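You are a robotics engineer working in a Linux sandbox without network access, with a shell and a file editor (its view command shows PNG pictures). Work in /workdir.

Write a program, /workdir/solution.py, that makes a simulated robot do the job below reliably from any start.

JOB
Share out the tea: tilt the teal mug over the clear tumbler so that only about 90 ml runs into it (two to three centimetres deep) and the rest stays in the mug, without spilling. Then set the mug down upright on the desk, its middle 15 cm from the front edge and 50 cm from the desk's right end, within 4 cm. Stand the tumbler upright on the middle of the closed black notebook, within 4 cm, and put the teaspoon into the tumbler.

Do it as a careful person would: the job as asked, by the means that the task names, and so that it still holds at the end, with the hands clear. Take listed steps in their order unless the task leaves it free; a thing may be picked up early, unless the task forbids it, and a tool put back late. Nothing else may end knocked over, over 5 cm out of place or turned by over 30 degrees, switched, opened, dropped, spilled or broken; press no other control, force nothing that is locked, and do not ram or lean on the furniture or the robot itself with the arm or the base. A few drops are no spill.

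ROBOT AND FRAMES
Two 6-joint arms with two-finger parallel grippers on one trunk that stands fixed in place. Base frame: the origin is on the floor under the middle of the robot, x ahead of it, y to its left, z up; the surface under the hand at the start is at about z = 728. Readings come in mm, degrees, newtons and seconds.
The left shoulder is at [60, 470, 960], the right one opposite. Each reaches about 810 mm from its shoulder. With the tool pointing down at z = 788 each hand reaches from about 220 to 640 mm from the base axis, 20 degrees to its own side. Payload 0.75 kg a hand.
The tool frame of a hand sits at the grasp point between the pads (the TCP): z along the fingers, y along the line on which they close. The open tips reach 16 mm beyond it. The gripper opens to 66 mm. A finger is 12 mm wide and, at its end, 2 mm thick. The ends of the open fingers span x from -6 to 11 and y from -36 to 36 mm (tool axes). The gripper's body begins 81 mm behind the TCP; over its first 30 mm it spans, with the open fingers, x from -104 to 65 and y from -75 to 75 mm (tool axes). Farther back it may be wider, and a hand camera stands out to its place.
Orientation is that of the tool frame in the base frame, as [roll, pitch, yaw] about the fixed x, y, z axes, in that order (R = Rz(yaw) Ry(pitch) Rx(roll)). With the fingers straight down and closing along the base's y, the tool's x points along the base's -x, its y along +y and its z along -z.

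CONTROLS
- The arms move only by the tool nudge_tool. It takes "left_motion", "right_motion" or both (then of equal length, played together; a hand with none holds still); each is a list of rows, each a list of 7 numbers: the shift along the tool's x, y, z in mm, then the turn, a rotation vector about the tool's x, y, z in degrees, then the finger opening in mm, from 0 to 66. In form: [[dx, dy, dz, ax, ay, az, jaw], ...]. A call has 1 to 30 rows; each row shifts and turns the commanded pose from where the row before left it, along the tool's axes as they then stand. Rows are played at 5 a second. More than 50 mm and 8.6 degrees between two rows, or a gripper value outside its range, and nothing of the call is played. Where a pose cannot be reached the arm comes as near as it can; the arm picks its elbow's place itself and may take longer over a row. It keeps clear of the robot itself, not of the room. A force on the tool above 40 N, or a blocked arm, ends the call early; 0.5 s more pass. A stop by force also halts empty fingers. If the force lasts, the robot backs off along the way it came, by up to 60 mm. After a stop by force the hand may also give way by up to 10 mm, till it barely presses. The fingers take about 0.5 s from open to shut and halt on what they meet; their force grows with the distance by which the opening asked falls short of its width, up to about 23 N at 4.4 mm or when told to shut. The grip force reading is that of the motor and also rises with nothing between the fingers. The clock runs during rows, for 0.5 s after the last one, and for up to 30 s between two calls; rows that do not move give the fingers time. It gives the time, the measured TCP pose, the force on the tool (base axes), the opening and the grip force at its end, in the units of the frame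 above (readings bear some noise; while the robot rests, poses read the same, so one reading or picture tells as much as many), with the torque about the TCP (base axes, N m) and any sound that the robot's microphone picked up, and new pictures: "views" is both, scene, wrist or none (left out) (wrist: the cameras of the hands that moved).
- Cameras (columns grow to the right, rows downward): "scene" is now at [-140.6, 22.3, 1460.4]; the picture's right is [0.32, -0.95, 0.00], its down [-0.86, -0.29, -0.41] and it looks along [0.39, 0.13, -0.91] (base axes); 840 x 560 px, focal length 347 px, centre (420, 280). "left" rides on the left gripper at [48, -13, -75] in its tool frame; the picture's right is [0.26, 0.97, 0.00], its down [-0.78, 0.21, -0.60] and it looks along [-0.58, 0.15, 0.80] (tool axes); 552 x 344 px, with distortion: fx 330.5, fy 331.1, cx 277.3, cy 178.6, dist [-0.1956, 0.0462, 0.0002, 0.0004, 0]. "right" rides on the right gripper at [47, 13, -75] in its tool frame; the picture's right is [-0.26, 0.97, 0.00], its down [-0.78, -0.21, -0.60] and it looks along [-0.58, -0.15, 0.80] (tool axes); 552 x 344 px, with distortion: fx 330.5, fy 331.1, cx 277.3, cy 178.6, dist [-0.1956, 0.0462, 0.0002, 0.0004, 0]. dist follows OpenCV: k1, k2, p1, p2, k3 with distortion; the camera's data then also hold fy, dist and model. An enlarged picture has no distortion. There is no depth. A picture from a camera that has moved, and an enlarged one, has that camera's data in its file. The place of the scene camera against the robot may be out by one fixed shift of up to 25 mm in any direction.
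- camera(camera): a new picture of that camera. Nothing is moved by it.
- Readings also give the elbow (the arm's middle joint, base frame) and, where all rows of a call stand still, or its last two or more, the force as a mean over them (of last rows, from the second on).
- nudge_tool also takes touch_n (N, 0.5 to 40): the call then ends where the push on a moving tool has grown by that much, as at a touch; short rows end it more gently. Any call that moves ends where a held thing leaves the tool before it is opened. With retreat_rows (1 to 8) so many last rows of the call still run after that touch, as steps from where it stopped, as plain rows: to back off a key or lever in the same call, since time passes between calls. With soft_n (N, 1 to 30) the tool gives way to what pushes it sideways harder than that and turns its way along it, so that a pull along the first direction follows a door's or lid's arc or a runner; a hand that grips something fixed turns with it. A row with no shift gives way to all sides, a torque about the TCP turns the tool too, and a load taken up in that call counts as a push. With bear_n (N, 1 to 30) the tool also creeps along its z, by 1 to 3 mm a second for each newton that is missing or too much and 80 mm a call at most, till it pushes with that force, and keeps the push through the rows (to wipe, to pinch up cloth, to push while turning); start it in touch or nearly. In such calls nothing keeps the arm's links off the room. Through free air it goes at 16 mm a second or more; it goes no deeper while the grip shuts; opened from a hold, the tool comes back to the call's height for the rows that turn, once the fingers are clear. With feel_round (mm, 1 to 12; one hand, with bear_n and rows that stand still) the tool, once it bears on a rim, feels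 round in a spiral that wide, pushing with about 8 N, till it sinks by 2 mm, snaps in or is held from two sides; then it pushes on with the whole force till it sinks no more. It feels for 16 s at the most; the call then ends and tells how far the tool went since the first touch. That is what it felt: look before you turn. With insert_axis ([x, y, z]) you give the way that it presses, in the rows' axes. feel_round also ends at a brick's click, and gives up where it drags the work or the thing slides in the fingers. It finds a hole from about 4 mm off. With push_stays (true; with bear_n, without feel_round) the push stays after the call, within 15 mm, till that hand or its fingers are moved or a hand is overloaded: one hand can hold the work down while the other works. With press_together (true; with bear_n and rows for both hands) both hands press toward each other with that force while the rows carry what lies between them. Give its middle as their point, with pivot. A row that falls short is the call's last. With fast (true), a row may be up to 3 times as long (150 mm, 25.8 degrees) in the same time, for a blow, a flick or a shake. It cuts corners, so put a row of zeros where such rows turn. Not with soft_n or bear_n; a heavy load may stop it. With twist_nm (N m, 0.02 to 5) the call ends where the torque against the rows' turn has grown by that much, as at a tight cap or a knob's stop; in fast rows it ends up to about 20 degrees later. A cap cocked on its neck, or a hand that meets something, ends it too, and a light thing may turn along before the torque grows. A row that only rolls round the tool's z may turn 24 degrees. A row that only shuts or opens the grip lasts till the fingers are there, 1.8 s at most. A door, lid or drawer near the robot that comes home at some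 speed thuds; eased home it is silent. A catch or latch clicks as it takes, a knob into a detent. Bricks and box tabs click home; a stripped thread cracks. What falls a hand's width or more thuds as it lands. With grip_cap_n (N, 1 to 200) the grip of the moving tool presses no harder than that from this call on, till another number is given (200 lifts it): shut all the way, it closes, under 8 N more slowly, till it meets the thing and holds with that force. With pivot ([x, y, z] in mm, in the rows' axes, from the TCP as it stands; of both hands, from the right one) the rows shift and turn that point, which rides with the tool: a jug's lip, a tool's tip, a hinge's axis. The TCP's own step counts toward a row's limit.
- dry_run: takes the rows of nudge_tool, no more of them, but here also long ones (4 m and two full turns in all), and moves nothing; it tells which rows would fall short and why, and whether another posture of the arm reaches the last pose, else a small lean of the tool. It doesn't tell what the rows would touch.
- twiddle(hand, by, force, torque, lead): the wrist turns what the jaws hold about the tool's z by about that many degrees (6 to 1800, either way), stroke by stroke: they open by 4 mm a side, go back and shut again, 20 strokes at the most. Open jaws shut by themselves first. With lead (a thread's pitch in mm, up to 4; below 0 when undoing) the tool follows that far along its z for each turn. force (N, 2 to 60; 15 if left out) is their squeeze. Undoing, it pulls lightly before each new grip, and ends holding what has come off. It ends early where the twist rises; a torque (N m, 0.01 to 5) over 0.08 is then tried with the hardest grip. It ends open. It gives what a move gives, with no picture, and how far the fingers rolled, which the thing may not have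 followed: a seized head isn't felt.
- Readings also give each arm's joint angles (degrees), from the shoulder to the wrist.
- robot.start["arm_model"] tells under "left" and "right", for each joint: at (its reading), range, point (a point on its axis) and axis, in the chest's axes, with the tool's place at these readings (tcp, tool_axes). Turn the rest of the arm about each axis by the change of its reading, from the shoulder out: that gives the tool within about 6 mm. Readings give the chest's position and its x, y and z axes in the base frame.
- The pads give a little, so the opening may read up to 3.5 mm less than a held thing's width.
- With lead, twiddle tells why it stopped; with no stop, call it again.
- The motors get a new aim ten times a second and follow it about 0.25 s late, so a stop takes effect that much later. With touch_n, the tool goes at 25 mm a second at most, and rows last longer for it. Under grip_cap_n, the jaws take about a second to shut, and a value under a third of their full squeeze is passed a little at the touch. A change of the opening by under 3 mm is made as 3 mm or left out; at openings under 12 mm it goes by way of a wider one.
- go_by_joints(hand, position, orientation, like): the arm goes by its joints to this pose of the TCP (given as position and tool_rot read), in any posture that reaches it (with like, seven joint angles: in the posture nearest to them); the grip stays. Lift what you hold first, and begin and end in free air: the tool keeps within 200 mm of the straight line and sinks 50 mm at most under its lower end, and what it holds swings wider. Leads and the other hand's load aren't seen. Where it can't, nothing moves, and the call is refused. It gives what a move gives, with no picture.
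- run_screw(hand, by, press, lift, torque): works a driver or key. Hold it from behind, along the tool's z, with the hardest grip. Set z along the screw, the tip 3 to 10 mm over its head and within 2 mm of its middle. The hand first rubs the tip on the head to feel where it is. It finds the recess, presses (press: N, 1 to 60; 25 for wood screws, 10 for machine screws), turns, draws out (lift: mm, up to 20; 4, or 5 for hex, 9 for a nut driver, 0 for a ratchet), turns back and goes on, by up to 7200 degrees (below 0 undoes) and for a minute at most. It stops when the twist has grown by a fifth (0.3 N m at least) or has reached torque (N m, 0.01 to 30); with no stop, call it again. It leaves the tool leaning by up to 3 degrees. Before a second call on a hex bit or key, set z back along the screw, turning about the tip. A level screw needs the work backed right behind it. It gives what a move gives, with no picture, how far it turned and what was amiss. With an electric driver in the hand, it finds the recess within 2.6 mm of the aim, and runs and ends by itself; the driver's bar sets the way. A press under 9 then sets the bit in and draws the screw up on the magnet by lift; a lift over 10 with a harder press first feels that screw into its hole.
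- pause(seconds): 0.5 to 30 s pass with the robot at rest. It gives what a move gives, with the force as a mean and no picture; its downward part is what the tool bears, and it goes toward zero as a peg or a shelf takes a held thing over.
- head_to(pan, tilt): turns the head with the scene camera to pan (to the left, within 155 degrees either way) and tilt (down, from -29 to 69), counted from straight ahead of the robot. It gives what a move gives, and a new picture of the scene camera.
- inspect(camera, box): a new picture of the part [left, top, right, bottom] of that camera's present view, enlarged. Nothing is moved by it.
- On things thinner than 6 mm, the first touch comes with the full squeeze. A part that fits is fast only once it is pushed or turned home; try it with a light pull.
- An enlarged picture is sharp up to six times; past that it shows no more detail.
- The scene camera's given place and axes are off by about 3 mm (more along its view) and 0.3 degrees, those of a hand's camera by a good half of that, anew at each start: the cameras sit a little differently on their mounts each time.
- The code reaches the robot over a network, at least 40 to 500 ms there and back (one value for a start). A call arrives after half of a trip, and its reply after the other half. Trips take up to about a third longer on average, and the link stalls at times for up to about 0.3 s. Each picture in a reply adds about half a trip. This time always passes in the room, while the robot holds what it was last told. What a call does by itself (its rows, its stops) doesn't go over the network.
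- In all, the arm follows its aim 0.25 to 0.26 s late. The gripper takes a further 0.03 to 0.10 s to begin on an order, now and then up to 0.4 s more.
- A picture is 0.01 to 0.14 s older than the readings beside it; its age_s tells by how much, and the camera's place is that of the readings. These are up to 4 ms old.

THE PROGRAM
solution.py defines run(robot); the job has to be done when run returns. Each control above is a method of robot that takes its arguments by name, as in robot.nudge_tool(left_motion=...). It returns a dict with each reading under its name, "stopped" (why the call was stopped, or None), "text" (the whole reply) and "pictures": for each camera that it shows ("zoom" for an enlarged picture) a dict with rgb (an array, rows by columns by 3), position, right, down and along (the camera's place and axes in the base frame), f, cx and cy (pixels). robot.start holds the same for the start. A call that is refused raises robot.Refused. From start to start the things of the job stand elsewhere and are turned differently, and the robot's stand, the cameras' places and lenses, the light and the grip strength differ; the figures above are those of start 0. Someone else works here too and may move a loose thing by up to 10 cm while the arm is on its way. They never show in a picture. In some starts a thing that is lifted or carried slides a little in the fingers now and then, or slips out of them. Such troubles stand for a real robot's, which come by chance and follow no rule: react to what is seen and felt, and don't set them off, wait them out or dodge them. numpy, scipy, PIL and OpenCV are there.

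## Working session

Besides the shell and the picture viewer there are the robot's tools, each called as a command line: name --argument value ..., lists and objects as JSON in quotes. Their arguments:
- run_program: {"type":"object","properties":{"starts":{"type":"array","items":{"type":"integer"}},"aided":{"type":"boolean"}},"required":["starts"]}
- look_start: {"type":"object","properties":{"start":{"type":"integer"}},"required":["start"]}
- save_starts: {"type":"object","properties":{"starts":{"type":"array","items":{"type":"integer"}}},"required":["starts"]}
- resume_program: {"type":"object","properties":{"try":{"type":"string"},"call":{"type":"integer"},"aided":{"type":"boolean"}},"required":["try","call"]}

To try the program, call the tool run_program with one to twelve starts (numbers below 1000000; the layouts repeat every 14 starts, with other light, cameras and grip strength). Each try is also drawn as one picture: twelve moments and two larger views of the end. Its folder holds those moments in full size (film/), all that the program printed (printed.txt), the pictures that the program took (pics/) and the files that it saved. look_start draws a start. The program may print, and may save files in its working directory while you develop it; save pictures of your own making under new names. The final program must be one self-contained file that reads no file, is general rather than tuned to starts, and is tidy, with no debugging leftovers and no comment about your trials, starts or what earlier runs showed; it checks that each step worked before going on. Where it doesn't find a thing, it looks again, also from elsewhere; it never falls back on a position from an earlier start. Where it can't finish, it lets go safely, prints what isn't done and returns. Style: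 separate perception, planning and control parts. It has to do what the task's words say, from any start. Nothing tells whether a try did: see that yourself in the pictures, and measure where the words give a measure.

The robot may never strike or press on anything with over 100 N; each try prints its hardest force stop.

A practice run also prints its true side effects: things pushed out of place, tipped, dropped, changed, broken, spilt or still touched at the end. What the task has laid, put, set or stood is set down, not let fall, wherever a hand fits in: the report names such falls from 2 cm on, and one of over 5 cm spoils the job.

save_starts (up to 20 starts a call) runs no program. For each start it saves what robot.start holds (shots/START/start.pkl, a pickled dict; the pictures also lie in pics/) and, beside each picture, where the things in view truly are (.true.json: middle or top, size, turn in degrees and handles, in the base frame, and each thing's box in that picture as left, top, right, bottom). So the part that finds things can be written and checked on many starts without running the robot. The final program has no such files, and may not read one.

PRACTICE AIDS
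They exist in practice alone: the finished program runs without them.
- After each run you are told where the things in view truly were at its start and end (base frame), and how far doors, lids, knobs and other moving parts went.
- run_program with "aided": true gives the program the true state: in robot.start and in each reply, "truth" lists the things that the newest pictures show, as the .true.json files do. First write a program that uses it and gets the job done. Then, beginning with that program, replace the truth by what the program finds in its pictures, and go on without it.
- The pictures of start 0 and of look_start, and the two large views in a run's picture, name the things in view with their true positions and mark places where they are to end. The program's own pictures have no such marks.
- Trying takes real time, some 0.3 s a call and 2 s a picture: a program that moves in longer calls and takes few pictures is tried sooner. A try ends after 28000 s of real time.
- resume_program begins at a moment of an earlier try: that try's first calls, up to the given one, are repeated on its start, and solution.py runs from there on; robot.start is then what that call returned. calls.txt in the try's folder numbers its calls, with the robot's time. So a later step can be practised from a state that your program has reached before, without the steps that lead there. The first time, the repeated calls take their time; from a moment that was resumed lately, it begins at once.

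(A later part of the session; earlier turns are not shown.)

View /tmp/a.png

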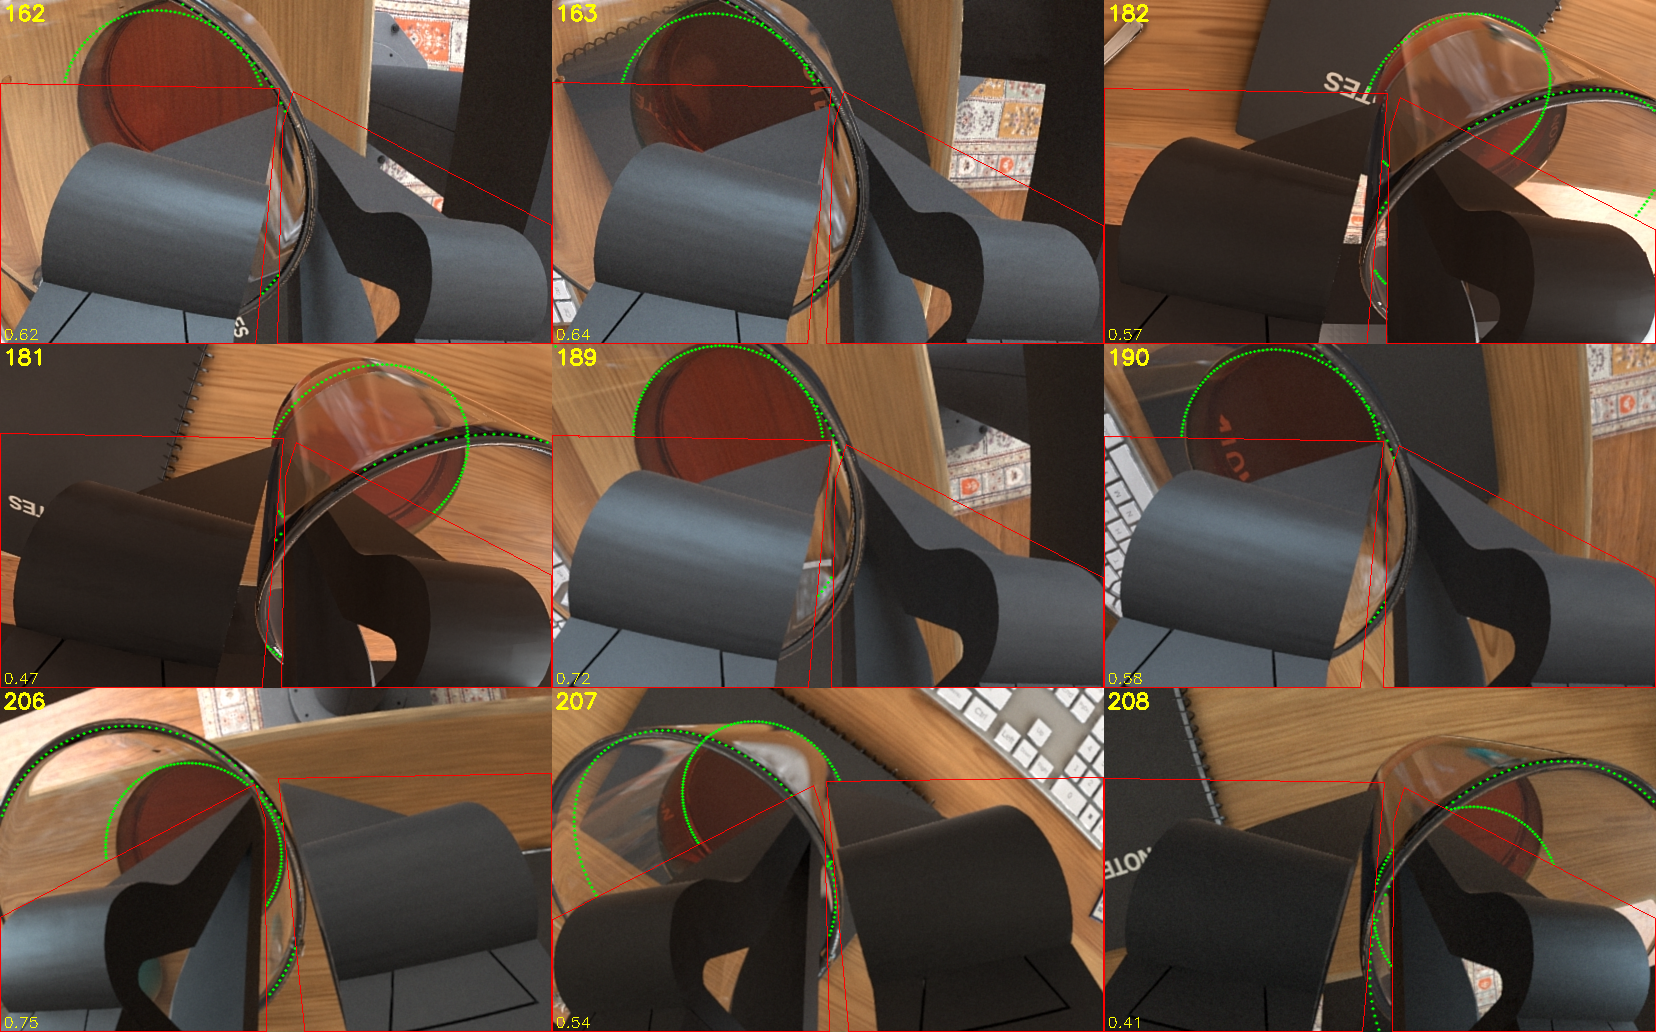

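```bash
cd /workdir/dev; wc -l src/*.py; cat src/a_head.py src/b_view.py
```

```text
   93 src/a_head.py
  192 src/b_view.py
  382 src/c_things.py
  375 src/d_plan.py
  155 src/e_arm.py
  434 src/f_job.py
 1631 total
"""Share out the tea: pour 90 ml from the mug into the tumbler, set the mug down at its
place, stand the tumbler on the notebook and put the teaspoon into it.

Lengths are in millimetres, angles in degrees, volumes in millilitres, places in the base frame.
"""
from collections import Counter, namedtuple
from contextlib import suppress
from functools import cached_property
from itertools import product

import cv2
import numpy as np
from scipy.spatial.transform import Rotation

# The job
SHARE = 90.0
MUG_FROM_FRONT, MUG_FROM_END = 150.0, 500.0

# The desk and the black platform that carries the arms
DESK = 728.0
PLATFORM_TOP, PLATFORM_FRONT, PLATFORM_SIDE = 833.0, 179.0, 600.0

# The things
MUG_HEIGHT, MUG_RADIUS, MUG_BORE, MUG_DEPTH, HANDLE_REACH = 96.0, 38.4, 34.3, 87.0, 77.0
TUMBLER_HEIGHT, TUMBLER_RADIUS, TUMBLER_FOOT, TUMBLER_BORE, TUMBLER_FLOOR = 90.7, 38.6, 36.0, 33.3, 13.0
NOTEBOOK_LENGTH, NOTEBOOK_WIDTH, NOTEBOOK_THICKNESS = 210.0, 155.0, 13.0
SPOON_LENGTH = 140.0

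# A finger: its tip beyond the tool's origin, its middle along the tool's x, the slant of its edges
FINGER_TIP, FINGER_MIDDLE, FINGER_TAPER = 16.0, 2.5, 15.0


# ======================================================================================
# Geometry
# ======================================================================================

UP = np.array([0.0, 0.0, 1.0])
Pose = namedtuple("Pose", "position axes")


def unit(v):
    v = np.asarray(v, float)
    return v / np.linalg.norm(v, axis=-1, keepdims=True)


def heading(degrees):
    """Level unit vector(s) at an angle from the base's x."""
    a = np.radians(degrees)
    return np.stack([np.cos(a), np.sin(a), np.zeros_like(a)], -1)


def bearing(v):
    return float(np.degrees(np.arctan2(v[1], v[0])))


def wrap(degrees):
    return (degrees + 180.0) % 360.0 - 180.0


def turn(vector):
    """Rotation matrix of a rotation vector."""
    return Rotation.from_rotvec(vector, degrees=True).as_matrix()


def turn_vector(matrix):
    return Rotation.from_matrix(matrix).as_rotvec(degrees=True)


def turn_onto(a, b):
    """The least rotation that takes unit vector a to b."""
    normal = np.cross(a, b)
    return turn(unit(normal + 1e-12) * np.degrees(np.arctan2(np.linalg.norm(normal), a @ b)))


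def tilt_of(axis):
    return float(np.degrees(np.arccos(np.clip(axis[2], -1, 1))))


def at_height(point, z):
    return np.array([point[0], point[1], z], float)


def gap(a, b):
    """Level distance between two points."""
    return float(np.hypot(a[0] - b[0], a[1] - b[1]))


def circle(centre, axis, radius, count=90):
    """Points of a circle and their outward directions."""
    outward = heading(np.linspace(0, 360, count, endpoint=False)) @ turn_onto(UP, axis).T
    return centre + radius * outward, outward


# ======================================================================================
# Perception: pictures and outline fitting
# ======================================================================================

class View:
    """One picture with the pose and lens of its camera."""

    def __init__(self, picture, shift=(0, 0, 0)):
        self.rgb = picture["rgb"].astype(np.float32)
        self.height, self.width = self.rgb.shape[:2]
        self.position = np.asarray(picture["position"], float) + shift
        self.axes = np.array([picture["right"], picture["down"], picture["along"]], float)
        self.focal = np.array([picture["f"], picture.get("fy", picture["f"])])
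        self.centre = np.array([picture["cx"], picture["cy"]]) - 0.5
        self.k1, self.k2 = picture["dist"][:2] if "dist" in picture else (0.0, 0.0)
        self.blocked = np.zeros((self.height, self.width), np.uint8)

    def project(self, points):
        local = (points - self.position) @ self.axes.T
        flat = local[..., :2] / np.maximum(local[..., 2:], 1e-3)
        r2 = np.minimum((flat ** 2).sum(-1, keepdims=True), 2.0)
        return flat * (1 + self.k1 * r2 + self.k2 * r2 ** 2) * self.focal + self.centre

    def on_plane(self, pixels, z):
        """Where the rays of these pixels meet the level plane at height z."""
        flat = bent = (np.asarray(pixels, float) - self.centre) / self.focal
        for _ in range(8):
            r2 = (flat ** 2).sum(-1, keepdims=True)
            flat = bent / (1 + self.k1 * r2 + self.k2 * r2 ** 2)
        ray = flat @ self.axes[:2] + self.axes[2]
        return self.position + ray * (z - self.position[2]) / ray[..., 2:]

    def scale(self, points):
        """Pixels per millimetre at these points."""
        return self.focal[0] / ((points - self.position) @ self.axes[2])

    def silhouette(self, points):
        """The pixels covered by the convex body that these points span."""
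        corners = np.clip(self.project(points), -1e4, 1e4).round().astype(np.int32)
        return cv2.fillConvexPoly(np.zeros_like(self.blocked), cv2.convexHull(corners), 1)

    def block_black(self):
        """Blocks out black patches, such as a hand, all but their borders."""
        black = (self.rgb.max(-1) < 90) & (np.ptp(self.rgb, axis=-1) < 25)
        self.blocked |= cv2.dilate(cv2.erode(black.astype(np.uint8), np.ones((13, 13))), np.ones((9, 9)))

    def shows(self, pixels, margin=1):
        inside = ((pixels >= margin) & (pixels <= [self.width - 1 - margin, self.height - 1 - margin])).all(-1)
        return inside & (sample(self.blocked, pixels) == 0)

    def behind_platform(self, points):
        """Which of these points the platform hides."""
        reach = (PLATFORM_TOP - self.position[2]) / np.minimum(points[..., 2:] - self.position[2], -1e-3)
        crossing = self.position + reach * (points - self.position)
        return (points[..., 2] < PLATFORM_TOP - 30) & (crossing[..., 0] < PLATFORM_FRONT + 6) & (np.abs(crossing[..., 1]) < PLATFORM_SIDE + 6)

    def top_view(self, image, centre, size, step, angle=0.0):
        """An image resampled on a level grid (rows along the angle): values, what is seen, points."""
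        rows, columns = (np.arange(-half, half + 1) * step for half in (int(s / 2 / step) for s in size))
        points = centre + rows[:, None, None] * heading(angle) + columns[None, :, None] * heading(angle + 90)
        blur = 0.4 * step * abs(self.scale(centre))
        pixels = self.project(points)
        values = sample(cv2.GaussianBlur(image, (0, 0), min(blur, 4.0)) if blur > 0.5 else image, pixels)
        return values, self.shows(pixels) & ~self.behind_platform(points), points

    @cached_property
    def _smooth(self):
        return np.moveaxis(cv2.GaussianBlur(self.rgb, (0, 0), 0.7), -1, 0)

    @cached_property
    def red(self):
        return np.log(self._smooth[0] + 15)

    @cached_property
    def light(self):
        return np.log(self._smooth.sum(0) + 30)

    @cached_property
    def matt(self):
        """The light without thin glints."""
        return cv2.morphologyEx(self.light, cv2.MORPH_OPEN, cv2.getStructuringElement(cv2.MORPH_ELLIPSE, (7, 7)))

    @cached_property
    def redness(self):
        r, g, _ = self._smooth
        return 2 * (r - g) / (r + g + 20)

    @cached_property
    def teal(self):
        r, g, b = self._smooth
        return 3 * ((g + b) / 2 - r) / (r + g + b + 30)

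    @cached_property
    def white(self):
        """Higher on the mug's rim than on its body, even where that glares."""
        return self.red - np.maximum(self.teal, 0)

    @cached_property
    def warmth(self):
        """High on wood, low on metal and on anything grey or black."""
        r, _, b = self._smooth
        return (r - b) / (r + b + 40)


def sample(image, pixels):
    pixels = np.clip(pixels, -1e4, 1e4).astype(np.float32)
    if pixels.ndim == 2:
        return sample(image, pixels[None])[0]
    return cv2.remap(image, pixels[..., 0], pixels[..., 1], cv2.INTER_LINEAR, borderMode=cv2.BORDER_REPLICATE)


def ramp(values, low, high):
    return np.clip((values - low) / (high - low), 0, 1)


def correlate(values, template):
    """The mean of the values under a template, at every place."""
    template = (template / template.sum()).astype(np.float32)
    return cv2.filter2D(values.astype(np.float32), -1, template, borderType=cv2.BORDER_CONSTANT)


# A stretch of a thing's outline. The image falls outward across it or, where ridge gives a
# half width, is darkest on it. It lies pad beyond the points, as the edge of a rounded body does.
Contour = namedtuple("Contour", "points outward image ridge pad", defaults=(0.0, 0.0))
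Fit = namedtuple("Fit", "params quality")


def contour_pixels(view, contour):
    """Pixels of a contour and its outward normals in the picture."""
    pixels = view.project(contour.points)
    along = unit(np.gradient(pixels, axis=0) + 1e-9)
    normals = np.stack([along[:, 1], -along[:, 0]], 1)
    away = view.project(contour.points + contour.outward) - pixels
    normals *= np.where((normals * away).sum(1, keepdims=True) < 0, -1, 1)
    return pixels + normals * contour.pad * view.scale(contour.points)[:, None], normals


def search_edges(view, contour, reach):
    """For each contour point, the best edge or ridge along its normal."""
    pixels, normals = contour_pixels(view, contour)
    scale = float(np.clip(np.median(view.scale(contour.points)), 0.1, 8))
    span = max(2, round(2 * contour.ridge * scale)) if contour.ridge else 3
    count = int(2 * max(reach * scale, 2.0)) + span
    offsets = np.arange(-count, count + 1) / 2
    places = pixels[:, None] + offsets[None, :, None] * normals[:, None]
    profile = cv2.GaussianBlur(sample(contour.image, places), (0, 0), 1.2, sigmaY=0.01)
    inner, middle, outer = profile[:, :-2 * span], profile[:, span:-span], profile[:, 2 * span:]
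    response = np.minimum(inner, outer) - middle if contour.ridge else inner - outer
    places, offsets = places[:, span:-span], offsets[span:-span]
    response = response * view.shows(places, 3)
    best = (response * (1 - 0.5 * (offsets / offsets[-1]) ** 2)).argmax(1)
    strength = response[np.arange(len(best)), best]
    near = np.abs(np.arange(len(offsets)) - best[:, None]) <= span
    weight = (np.maximum(response - 0.6 * strength[:, None], 0) + 1e-9) * near
    found = (weight * offsets).sum(1) / weight.sum(1)
    usable = view.shows(pixels, 3) & ~view.behind_platform(contour.points)
    return pixels + found[:, None] * normals, normals, strength, usable


def fit_outline(view, outline, start, spread, reaches, contrast=0.12, in_view=0.4):
    """Moves a model's outline onto the picture's edges, seeking as far as each reach in turn.

    outline(params) gives the contours, and spread how far each parameter may be from its start.
    The quality is the share of the outline in view that ends on an edge; at least in_view of it should be.
    """
    start, spread = np.asarray(start, float), np.asarray(spread, float)
    params = start.copy()
    for reach in reaches:
        contours = outline(params)
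        found, normals, strength, usable = map(np.concatenate, zip(*(search_edges(view, c, reach) for c in contours)))
        weight = ramp(strength, contrast, 2 * contrast) * usable
        scale = abs(float(np.median(view.scale(contours[0].points))))
        noise = max(0.5, 0.2 * reach * scale)

        def misses(p):
            return ((np.concatenate([contour_pixels(view, c)[0] for c in outline(p)]) - found) * normals).sum(1)

        miss, change = misses(params), np.zeros(len(params))
        slope = np.stack([(misses(params + nudge) - miss) / 0.01 for nudge in 0.01 * np.eye(len(params))], 1)
        for _ in range(10):
            trust = weight / (noise ** 2 + (miss + slope @ change) ** 2)
            change = -np.linalg.solve(slope.T @ (trust[:, None] * slope) + np.diag(spread ** -2.0),
                                      slope.T @ (trust * miss) + (params - start) / spread ** 2)
        params = params + change
    agree = (np.abs(misses(params)) < max(1.5, 0.8 * scale)) & (weight > 0.3)
    return Fit(params, agree.sum() / max(usable.sum(), in_view * len(usable)))


def best_fit(fits):
    return max(fits, key=lambda fit: fit.quality)
```

```bash
cd /workdir/dev; cat src/c_things.py
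```

```text
# ======================================================================================
# Perception: the things
# ======================================================================================

Vessel = namedtuple("Vessel", "rim axis handle", defaults=(UP, None))
Flat = namedtuple("Flat", "centre yaw")
Edge = namedtuple("Edge", "point outward")


def camera_shift(view, guess=(0, 0, 0), spread=(25, 25, 25)):
    """How far the head camera lies from its given place, by the edges of the robot's platform."""
    def outline(shift):
        front = np.linspace([PLATFORM_FRONT, -520, PLATFORM_TOP], [PLATFORM_FRONT, 520, PLATFORM_TOP], 60)
        contours = [Contour(front - shift, heading(0), -view.red)]
        for sign in (-1, 1):
            side = np.linspace([-160, sign * PLATFORM_SIDE, PLATFORM_TOP], [160, sign * PLATFORM_SIDE, PLATFORM_TOP], 50)
            contours.append(Contour(side - shift, heading(90 * sign), -view.red))
        return contours

    fit = fit_outline(view, outline, guess, spread, [45, 25, 12, 6, 3], contrast=0.2)
    return fit.params if fit.quality > 0.4 else None


def mug_outline(view, rim, axis, count=90):
    """The white rim, the two sides and the rounded foot of the mug."""
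    toward = view.position - rim
    above = toward @ axis
    toward = toward - above * axis
    nearness = min(MUG_RADIUS / np.linalg.norm(toward), 0.99)
    toward = unit(toward)
    across = np.cross(axis, toward)
    contours = [Contour(*circle(rim - 0.3 * axis, axis, MUG_RADIUS - 0.4, count), view.white)]
    for sign in (-1, 1):
        outward = nearness * toward + sign * np.sqrt(1 - nearness ** 2) * across
        side = rim + MUG_RADIUS * outward - np.linspace(8, MUG_HEIGHT - 10, 25)[:, None] * axis
        contours.append(Contour(side, outward, view.teal))
    arc = np.linspace(-1, 1, 40)
    arc = arc * np.arccos(nearness) if above > -MUG_HEIGHT else np.pi + arc * np.arccos(-nearness)
    outward = np.cos(arc)[:, None] * toward + np.sin(arc)[:, None] * across
    rounding = 8.0
    foot = rim - (MUG_HEIGHT - rounding) * axis + (MUG_RADIUS - rounding) * outward
    return contours + [Contour(foot, outward - axis, view.teal, pad=rounding)]


def teal_blobs(view, z):
    """Places at height z of the teal patches that may belong to the mug, the largest first."""
    r, g, b = np.moveaxis(view.rgb, -1, 0)
    mask = (view.teal > 0.25) & (g > 0.75 * b) & (b > 0.6 * g) & (g > 40)
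    _, _, stats, centres = cv2.connectedComponentsWithStats(mask.astype(np.uint8))
    places = view.on_plane(centres[1:], z)
    areas = stats[1:, cv2.CC_STAT_AREA] / view.scale(places) ** 2
    return [places[i] for i in np.argsort(-areas) if 200 < areas[i] < 20000 and np.linalg.norm(places[i, :2]) < 1000]


def rim_places(view, image, centre, size, ridge):
    """Places around a centre where a rim shows, as a dark ridge or a bright edge, the best first."""
    margin = int(TUMBLER_RADIUS) + 5
    values, seen, points = view.top_view(image, centre, np.add(size, 2 * margin), 1.0)
    values = np.where(seen, values, np.nan)
    rows, columns = np.subtract(values.shape, 2 * margin)

    def shifted(offset):
        row, column = margin + offset[:2].round().astype(int)
        return values[row:row + rows, column:column + columns]

    score = np.zeros((rows, columns), np.float32)
    for outward in heading(np.arange(0, 360, 6)):
        inner, middle, outer = (shifted(outward * (TUMBLER_RADIUS + d)) for d in (-3, 0, 3))
        score += np.nan_to_num(np.clip(np.minimum(inner, outer) - middle if ridge else (inner - outer) / 3, -0.03, 0.15))
    places = []
    for _ in range(3):
        row, column = np.unravel_index(score.argmax(), score.shape)
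        places.append(points[margin + row, margin + column])
        cv2.circle(score, (int(column), int(row)), 8, -9, -1)
    return places


def find_mug(view, near):
    """The mug standing on the desk near a place."""
    rim = at_height(near, DESK + MUG_HEIGHT)
    fit = best_fit(fit_outline(view, lambda p: mug_outline(view, p, UP), place, [20, 20, 1], [12, 8, 4, 2, 2])
                   for place in rim_places(view, view.red, rim, (150, 150), ridge=False))
    if fit.quality < 0.55:
        return None
    rim = at_height(fit.params, rim[2])
    return Vessel(rim, UP, handle_bearing(view, rim))


def mug_body(mug, margin):
    """Points that span the mug without its handle, grown by a margin."""
    return np.vstack([circle(mug.rim + z * mug.axis, mug.axis, MUG_RADIUS + margin)[0] for z in (margin / 2, 8 - margin - MUG_HEIGHT)])


def find_held_mug(view, guess):
    """The mug in the air, near a guess of its pose."""
    sway = turn_onto(UP, guess.axis)

    def pose(p):
        return guess.rim + p[:3], turn(sway @ [p[3], p[4], 0]) @ guess.axis

    fit = best_fit(fit_outline(view, lambda p: mug_outline(view, *pose(p)), [*offset, 0, 0, 0], [20, 20, 15, 8, 8],
                               [15, 12, 8, 4, 2, 2]) for offset in ((0, 0), (15, 0), (-15, 0), (0, 15), (0, -15)))
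    return Vessel(*pose(fit.params)) if fit.quality > 0.45 else None


def handle_bearing(view, rim):
    """The way the handle points, from the teal that shows beside the mug's body."""
    body = view.silhouette(mug_body(Vessel(rim), 2))
    evidence = ((view.teal > 0.12) - np.float32(0.4)) * (body == 0)
    evidence = cv2.GaussianBlur(evidence, (0, 0), 2 * view.scale(rim))
    arc = np.radians(np.linspace(-80, 80, 40))
    radii, drops = MUG_RADIUS + (HANDLE_REACH - 5 - MUG_RADIUS) * np.cos(arc), 44 + 30 * np.sin(arc)
    bearings = np.arange(-180, 180, 3.0)
    handles = rim + radii[None, :, None] * heading(bearings)[:, None] - drops[None, :, None] * UP
    return float(bearings[sample(evidence, view.project(handles)).sum(1).argmax()])


def glass_rim(view, rim, axis):
    return [Contour(*circle(rim, axis, TUMBLER_RADIUS), view.light, ridge=2.0)]


def white_rim(view, rim, axis):
    return [Contour(*circle(rim, axis, MUG_RADIUS), view.red)]


def tea_below_rim(view, rim, bore, drops):
    """How far below a rim the tea stands, from where it meets the far wall."""
    outward = heading(bearing(rim - view.position) + np.linspace(-35, 35, 30))
    fit = best_fit(fit_outline(view, lambda p: [Contour(rim - p[0] * UP + bore * outward, outward, -view.light)],
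                               [drop], [20], [6, 3, 2], contrast=0.15) for drop in drops)
    return float(fit.params[0]) if fit.quality > 0.6 else None


def tea_in_mug(view, mug):
    rim = fit_outline(view, lambda p: mug_outline(view, p, UP), mug.rim, [10, 10, 10], [3, 2, 2]).params
    drop = tea_below_rim(view, rim, MUG_BORE, range(20, 80, 10))
    return None if drop is None else np.pi * MUG_BORE ** 2 * (MUG_DEPTH - drop) / 1000


def tea_in_tumbler(view, tumbler):
    drop = tea_below_rim(view, tumbler.rim, TUMBLER_BORE, range(30, 80, 8))
    return None if drop is None else np.pi * TUMBLER_BORE ** 2 * (TUMBLER_HEIGHT - TUMBLER_FLOOR - drop) / 1000


def find_tumbler(view, near, size, least=0.45):
    """The tumbler on the desk, within an area around a place, if at least this share of its rim shows."""
    rim = at_height(near, DESK + TUMBLER_HEIGHT)
    fit = best_fit(fit_outline(view, lambda p: glass_rim(view, p, UP), place, [10, 10, 1], [3, 2, 2], contrast=0.06)
                   for place in rim_places(view, view.light, rim, size, ridge=True))
    return Vessel(at_height(fit.params, rim[2])) if fit.quality > least else None


def find_tumbler_on(view, notebook):
    """The tumbler on the black cover, where its rim is faint but its sides and the foot of its tea shine."""
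    top = notebook.centre[2] + TUMBLER_HEIGHT

    def outline(p):
        rim = at_height(p, top)
        toward = bearing(view.position - rim)
        sides = [Contour(np.linspace(rim + TUMBLER_RADIUS * outward - 25 * UP, rim + TUMBLER_FOOT * outward - 75 * UP, 25), outward, view.red)
                 for outward in heading(toward + np.array([-86, 86]))]
        front = heading(toward + np.linspace(-45, 45, 30))
        foot = Contour(rim - (TUMBLER_HEIGHT - TUMBLER_FLOOR) * UP + (TUMBLER_BORE + 1) * front, front - UP, view.red)
        return [*glass_rim(view, rim, UP), *sides, foot]

    steps = np.arange(-84, 85, 14)
    fit = best_fit(fit_outline(view, outline, notebook.centre[:2] + offset, [15, 15], [9, 4, 2, 2], contrast=0.06) for offset in product(steps, steps))
    return Vessel(at_height(fit.params, top)) if fit.quality > 0.45 else None


def find_rim(view, guess, outline, reach):
    """A vessel's rim as a hand's camera sees it, within reach of a guess."""
    sway = turn_onto(UP, guess.axis)

    def pose(p):
        return guess.rim + p[:3], turn(sway @ [p[3], p[4], 0]) @ guess.axis

    steps = np.arange(-(reach // 10), reach // 10 + 1) * 10
    fit = best_fit(fit_outline(view, lambda p: outline(view, *pose(p)), [*sway @ [a, b, 0], 0, 0], [15, 15, 10, 3, 3],
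                               [8, 4, 2, 2], contrast=0.08) for a, b in product(steps, steps))
    return Vessel(*pose(fit.params), guess.handle) if fit.quality > 0.45 else None


def held_mug(view, rim, axis):
    return mug_outline(view, rim, axis, count=240)


def held_tumbler(view, rim, axis):
    """The dark rim and the disc of the tea."""
    surface = rim - (TUMBLER_HEIGHT - TUMBLER_FLOOR - 1000 * SHARE / (np.pi * TUMBLER_BORE ** 2)) * axis
    return [Contour(*circle(rim, axis, TUMBLER_RADIUS, 160), view.matt, ridge=2.0),
            Contour(*circle(surface, axis, TUMBLER_BORE + 1, 160), view.redness)]


def find_held_rim(view, gripped, tool, outline):
    """A vessel in the fingers, which may have slid and swung since it was gripped."""
    def pose(p):
        swing = turn(tool.axes @ [p[3], p[4], 0])
        rim = gripped.rim + tool.axes @ [p[0], p[1], 0] - p[2] * gripped.axis
        return tool.position + swing @ (rim - tool.position), swing @ gripped.axis

    bite = (gripped.rim - tool.position) @ gripped.axis + FINGER_TIP
    fits = [fit_outline(view, lambda p: outline(view, *pose(p)), [shift, 0, slide, 0, swing], [4, 1.5, 10, 2.5, 6],
                        [6, 4, 2, 2], contrast=0.08, in_view=0.2)
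            for shift, slide, swing in product((-6, 0, 6), np.arange(0, bite, 8), (0, -14, 14))]
    fit = best_fit(fit._replace(quality=fit.quality * (fit.params[2] < bite + 3)) for fit in fits)
    return Vessel(*pose(fit.params)) if fit.quality > 0.4 else None


def template_grid(half, step, yaw):
    """Coordinates along and across a thing with this yaw, for the cells of a template."""
    x, y = np.meshgrid(*[np.arange(-int(half / step), int(half / step) + 1) * step] * 2, indexing="ij")
    c, s, _ = heading(yaw)
    return c * x + s * y, c * y - s * x


def best_match(scorer, yaws, points):
    """Score, place and yaw of the best cell that a scorer gives over all yaws."""
    matches = []
    for yaw in yaws:
        score = scorer(yaw)
        matches.append((float(score.max()), points[np.unravel_index(score.argmax(), score.shape)], float(yaw)))
    return max(matches, key=lambda match: match[0])


def find_notebook(view, near, size):
    """The black notebook, within an area around a place."""
    top, step = DESK + NOTEBOOK_THICKNESS, 4.0
    rgb, seen, points = view.top_view(view.rgb, at_height(near, top), np.add(size, 280), step)
    brightness = rgb.max(-1)
    dark = (1 - 2 * ramp(brightness / np.median(brightness[seen]), 0.45, 0.7)) * seen

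    def scorer(yaw):
        along, across = template_grid(160, step, yaw)
        beyond = np.maximum(np.abs(along) - NOTEBOOK_LENGTH / 2, np.abs(across) - NOTEBOOK_WIDTH / 2)
        return np.minimum(correlate(dark, beyond < -2), correlate(-dark, (beyond > 4) & (beyond < 20)) + 0.2)

    score, centre, yaw = best_match(scorer, range(0, 180, 4), points)

    def outline(p):
        contours = []
        for quarter in range(4):
            depth, width = (NOTEBOOK_LENGTH, NOTEBOOK_WIDTH)[::-1 if quarter % 2 else 1]
            outward, along = heading(p[2] + 90 * quarter), heading(p[2] + 90 * quarter + 90)
            side = at_height(p, top) + outward * depth / 2 + np.linspace(-0.45, 0.45, 30)[:, None] * width * along
            contours.append(Contour(side, outward, -view.red))
        return contours

    fit = fit_outline(view, outline, [*centre[:2], yaw], [8, 8, 4], [12, 8, 6])
    return Flat(at_height(fit.params, top), fit.params[2]) if score > 0.5 else None


def spoon_shape(along):
    """Half width and height of the spoon at distances from its middle toward the bowl."""
    handle = np.interp(along, [-70, -67, -62, -45, 0, 18, 26], [0, 3.5, 4.5, 4.3, 2.8, 2.2, 3.5], left=-9, right=-9)
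    bowl = 14.3 * np.sqrt(np.maximum(1 - ((along - 47) / 23) ** 2, 0))
    height = np.interp(along, [-70, -50, -20, 10, 25, 70], [2, 3, 8, 13, 11, 8])
    return np.where(along > SPOON_LENGTH / 2, -9, np.where(along > 24, np.maximum(bowl, handle), handle)), height


def find_spoon(view, near, size, yaws=range(0, 360, 5)):
    """The teaspoon on the desk, within an area around a place; its yaw points to the bowl."""
    step = 1.5
    warmth, seen, points = view.top_view(view.warmth, at_height(near, DESK + 7), np.add(size, 170), step)
    wood = np.percentile(warmth[seen], 70) if seen.any() else 0
    if wood < 0.05:
        return None
    metal = ramp(1 - warmth / wood, 0.15, 0.55)
    metal, bare = np.where(seen, metal, 0.45), np.where(seen, 1 - metal, 0.65)

    def scorer(yaw):
        along, across = template_grid(86, step, yaw)
        beside = np.abs(across) - spoon_shape(along)[0]
        score = 1.0
        for part in (along < 22, along > 26):
            margins = [correlate(bare, part & (beside > 4) & (beside < 11) & (sign * across > 0)) for sign in (-1, 1)]
            score = score * np.maximum(correlate(metal, part & (beside < 0.5)) + np.minimum(*margins) - 1, 0)
        return np.sqrt(score)

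    score, centre, yaw = best_match(scorer, yaws, points)

    def outline(p):
        along = np.r_[np.linspace(-69, 22, 40), 47 - 22.8 * np.cos(np.linspace(0.3, np.pi, 30))]
        half_width, height = spoon_shape(along)
        spine = p[:3] + along[:, None] * heading(p[3]) + height[:, None] * UP
        sides = [spine + half_width[:, None] * heading(p[3] + side) for side in (-90, 90)]
        return [Contour(points, points - spine, -view.warmth) for points in sides]

    fit = fit_outline(view, outline, [*centre[:2], DESK, yaw], [6, 6, 2, 4], [5, 3, 2, 2], contrast=0.1 * wood)
    return Flat(at_height(fit.params, DESK), fit.params[3]) if score > 0.3 and fit.quality > 0.4 else None


def changes(view, before, centre, size, centre_before=None):
    """Where a picture differs from an earlier one, on a level grid of millimetres; and the grid's points."""
    now, seen, points = view.top_view(view.rgb, centre, size, 1.0)
    then, seen_then, _ = before.top_view(before.rgb, centre if centre_before is None else centre_before, size, 1.0)
    ratio = np.log((now + 15) / (then + 15))
    ratio -= np.median(ratio[seen & seen_then], 0)
    return ramp(np.abs(ratio).max(-1), 0.25, 0.5) * (seen & seen_then), points


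def find_held_spoon(view, before, frame):
    """The level shift of the held teaspoon's bowl from where a frame puts it, by a picture taken without it."""
    along = np.linspace(0, SPOON_LENGTH / 2, 50)
    half_width, height = spoon_shape(along)
    bowl = frame.position + frame.axes @ [47, 0, 8]
    template = np.zeros((141, 141), np.uint8)
    for x, radius, z in zip(along, half_width, height):
        section = frame.position + np.array([[x, -radius, z], [x, radius, z], [x, 0, z - 0.5 * radius]]) @ frame.axes.T
        cells = view.on_plane(view.project(section), bowl[2]) - bowl + 70
        cv2.fillConvexPoly(template, cells[:, 1::-1].round().astype(np.int32), 1)
    template = cv2.morphologyEx(template, cv2.MORPH_CLOSE, np.ones((3, 3)))
    beside = cv2.distanceTransform(1 - template, cv2.DIST_L2, 3)
    changed, points = changes(view, before, bowl, (220, 220))
    score = (correlate(changed, template) - correlate(changed, (beside > 3) & (beside < 9)))[70:-70, 70:-70]
    return points[70:-70, 70:-70][np.unravel_index(score.argmax(), score.shape)] - bowl if score.max() > 0.3 else None


def spoon_shows_in(view, tumbler, before, tumbler_before):
    """Whether something has come to stand in the tumbler's tea since an earlier picture."""
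    surface, surface_before = (vessel.rim - 0.55 * TUMBLER_HEIGHT * UP for vessel in (tumbler, tumbler_before))
    changed, points = changes(view, before, surface, (120, 120), surface_before)
    inside = np.linalg.norm(points - surface, axis=-1) < TUMBLER_BORE - 3
    return cv2.erode(changed, np.ones((2, 2)))[inside].sum() > 30


def bare_wood(view, near, size, step):
    """The desk top around a place, seen from above: its colours and where it is bare."""
    rgb, seen, _ = view.top_view(view.rgb, at_height(near, DESK), size, step)
    warmth = (rgb[..., 0] - rgb[..., 2]) / (rgb[..., 0] + rgb[..., 2] + 40)
    wood = seen & (warmth > 0.6 * np.percentile(np.r_[0, warmth[seen]], 80))
    return rgb, cv2.erode(wood.astype(np.uint8), np.ones((9, 9))) > 0


def wood_grain(view, near):
    """The bearing of the desk's grain, which runs along it, taken toward the robot's right."""
    rgb, wood = bare_wood(view, near, (400, 700), 1.5)
    dx, dy = np.gradient(cv2.GaussianBlur(np.log(rgb.sum(-1) + 30), (0, 0), 1.5))
    slopes = (dx + 1j * dy)[wood]
    return float(np.degrees(np.angle((slopes ** 2 / (np.abs(slopes) ** 2 + 1e-5)).sum())) / 2 - 90)


def edge_lengths(view, centre, size, outward, desk_colour, beyond):
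    """For lines square to a bearing: over how many millimetres each has the desk on its inside only."""
    step, band = 2.0, 5
    rgb, seen, points = view.top_view(view.rgb, centre, size, step, outward)
    colour = np.log(rgb + 12) - np.log(desk_colour + 12)
    unlit = cv2.dilate((~seen | (rgb.max(-1) < 0.38 * desk_colour[0])).astype(np.uint8), np.ones((band, 1))) > 0
    tint = np.linalg.norm(colour - colour.mean(-1, keepdims=True), axis=-1)
    desk = ramp(tint, 0.24, 0.14) * ramp(colour.mean(-1), -0.45, -0.25) * ~unlit
    desk = ramp(cv2.blur(desk, (7, band)), 0.5, 0.9)
    colour, lasting = cv2.blur(colour, (3, band)), 1.0
    for rows in range(band + 1, band + 2 + int(beyond / step), band):
        change = ramp(np.linalg.norm(colour - np.roll(colour, -rows, 0), axis=-1), 0.15, 0.4)
        lasting = np.minimum(lasting, change * (1 - 0.8 * np.roll(desk, -rows, 0)))
    lengths = step * (desk * lasting * ~np.roll(unlit, -band - 1, 0)).sum(1)
    return lengths[:-rows], points[:-rows, points.shape[1] // 2] + (band + 1) / 2 * step * heading(outward)


def find_edge(view, inside, centre, size, outward, beyond):
    """The desk's edge that faces about this bearing: the first clear one in an area around a centre."""
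    rgb, wood = bare_wood(view, inside, (250, 400), 2.0)
    if wood.sum() < 300:
        return None
    scans = [(*edge_lengths(view, at_height(centre, DESK), size, outward + swing, np.median(rgb[wood], 0), beyond), outward + swing)
             for swing in range(-6, 7)]
    longest = max(lengths.max() for lengths, _, _ in scans)
    if longest < 70:
        return None
    lines = [(lengths[i], i, points[i], angle) for lengths, points, angle in scans for i in np.flatnonzero(lengths > 0.55 * longest)]
    first = min(line[1] for line in lines)
    _, _, point, angle = max((line for line in lines if line[1] < first + 20), key=lambda line: line[0])
    return Edge(point, angle)


def aim_by_landmark(view, pivot, seen_at, true_place):
    """Turns a hand's camera about the wrist so that a landmark shows at its true place."""
    correction = turn_onto(unit(seen_at - pivot), unit(true_place - pivot))
    view.position = true_place + correction @ (view.position - seen_at)
    view.axes = view.axes @ correction.T
```

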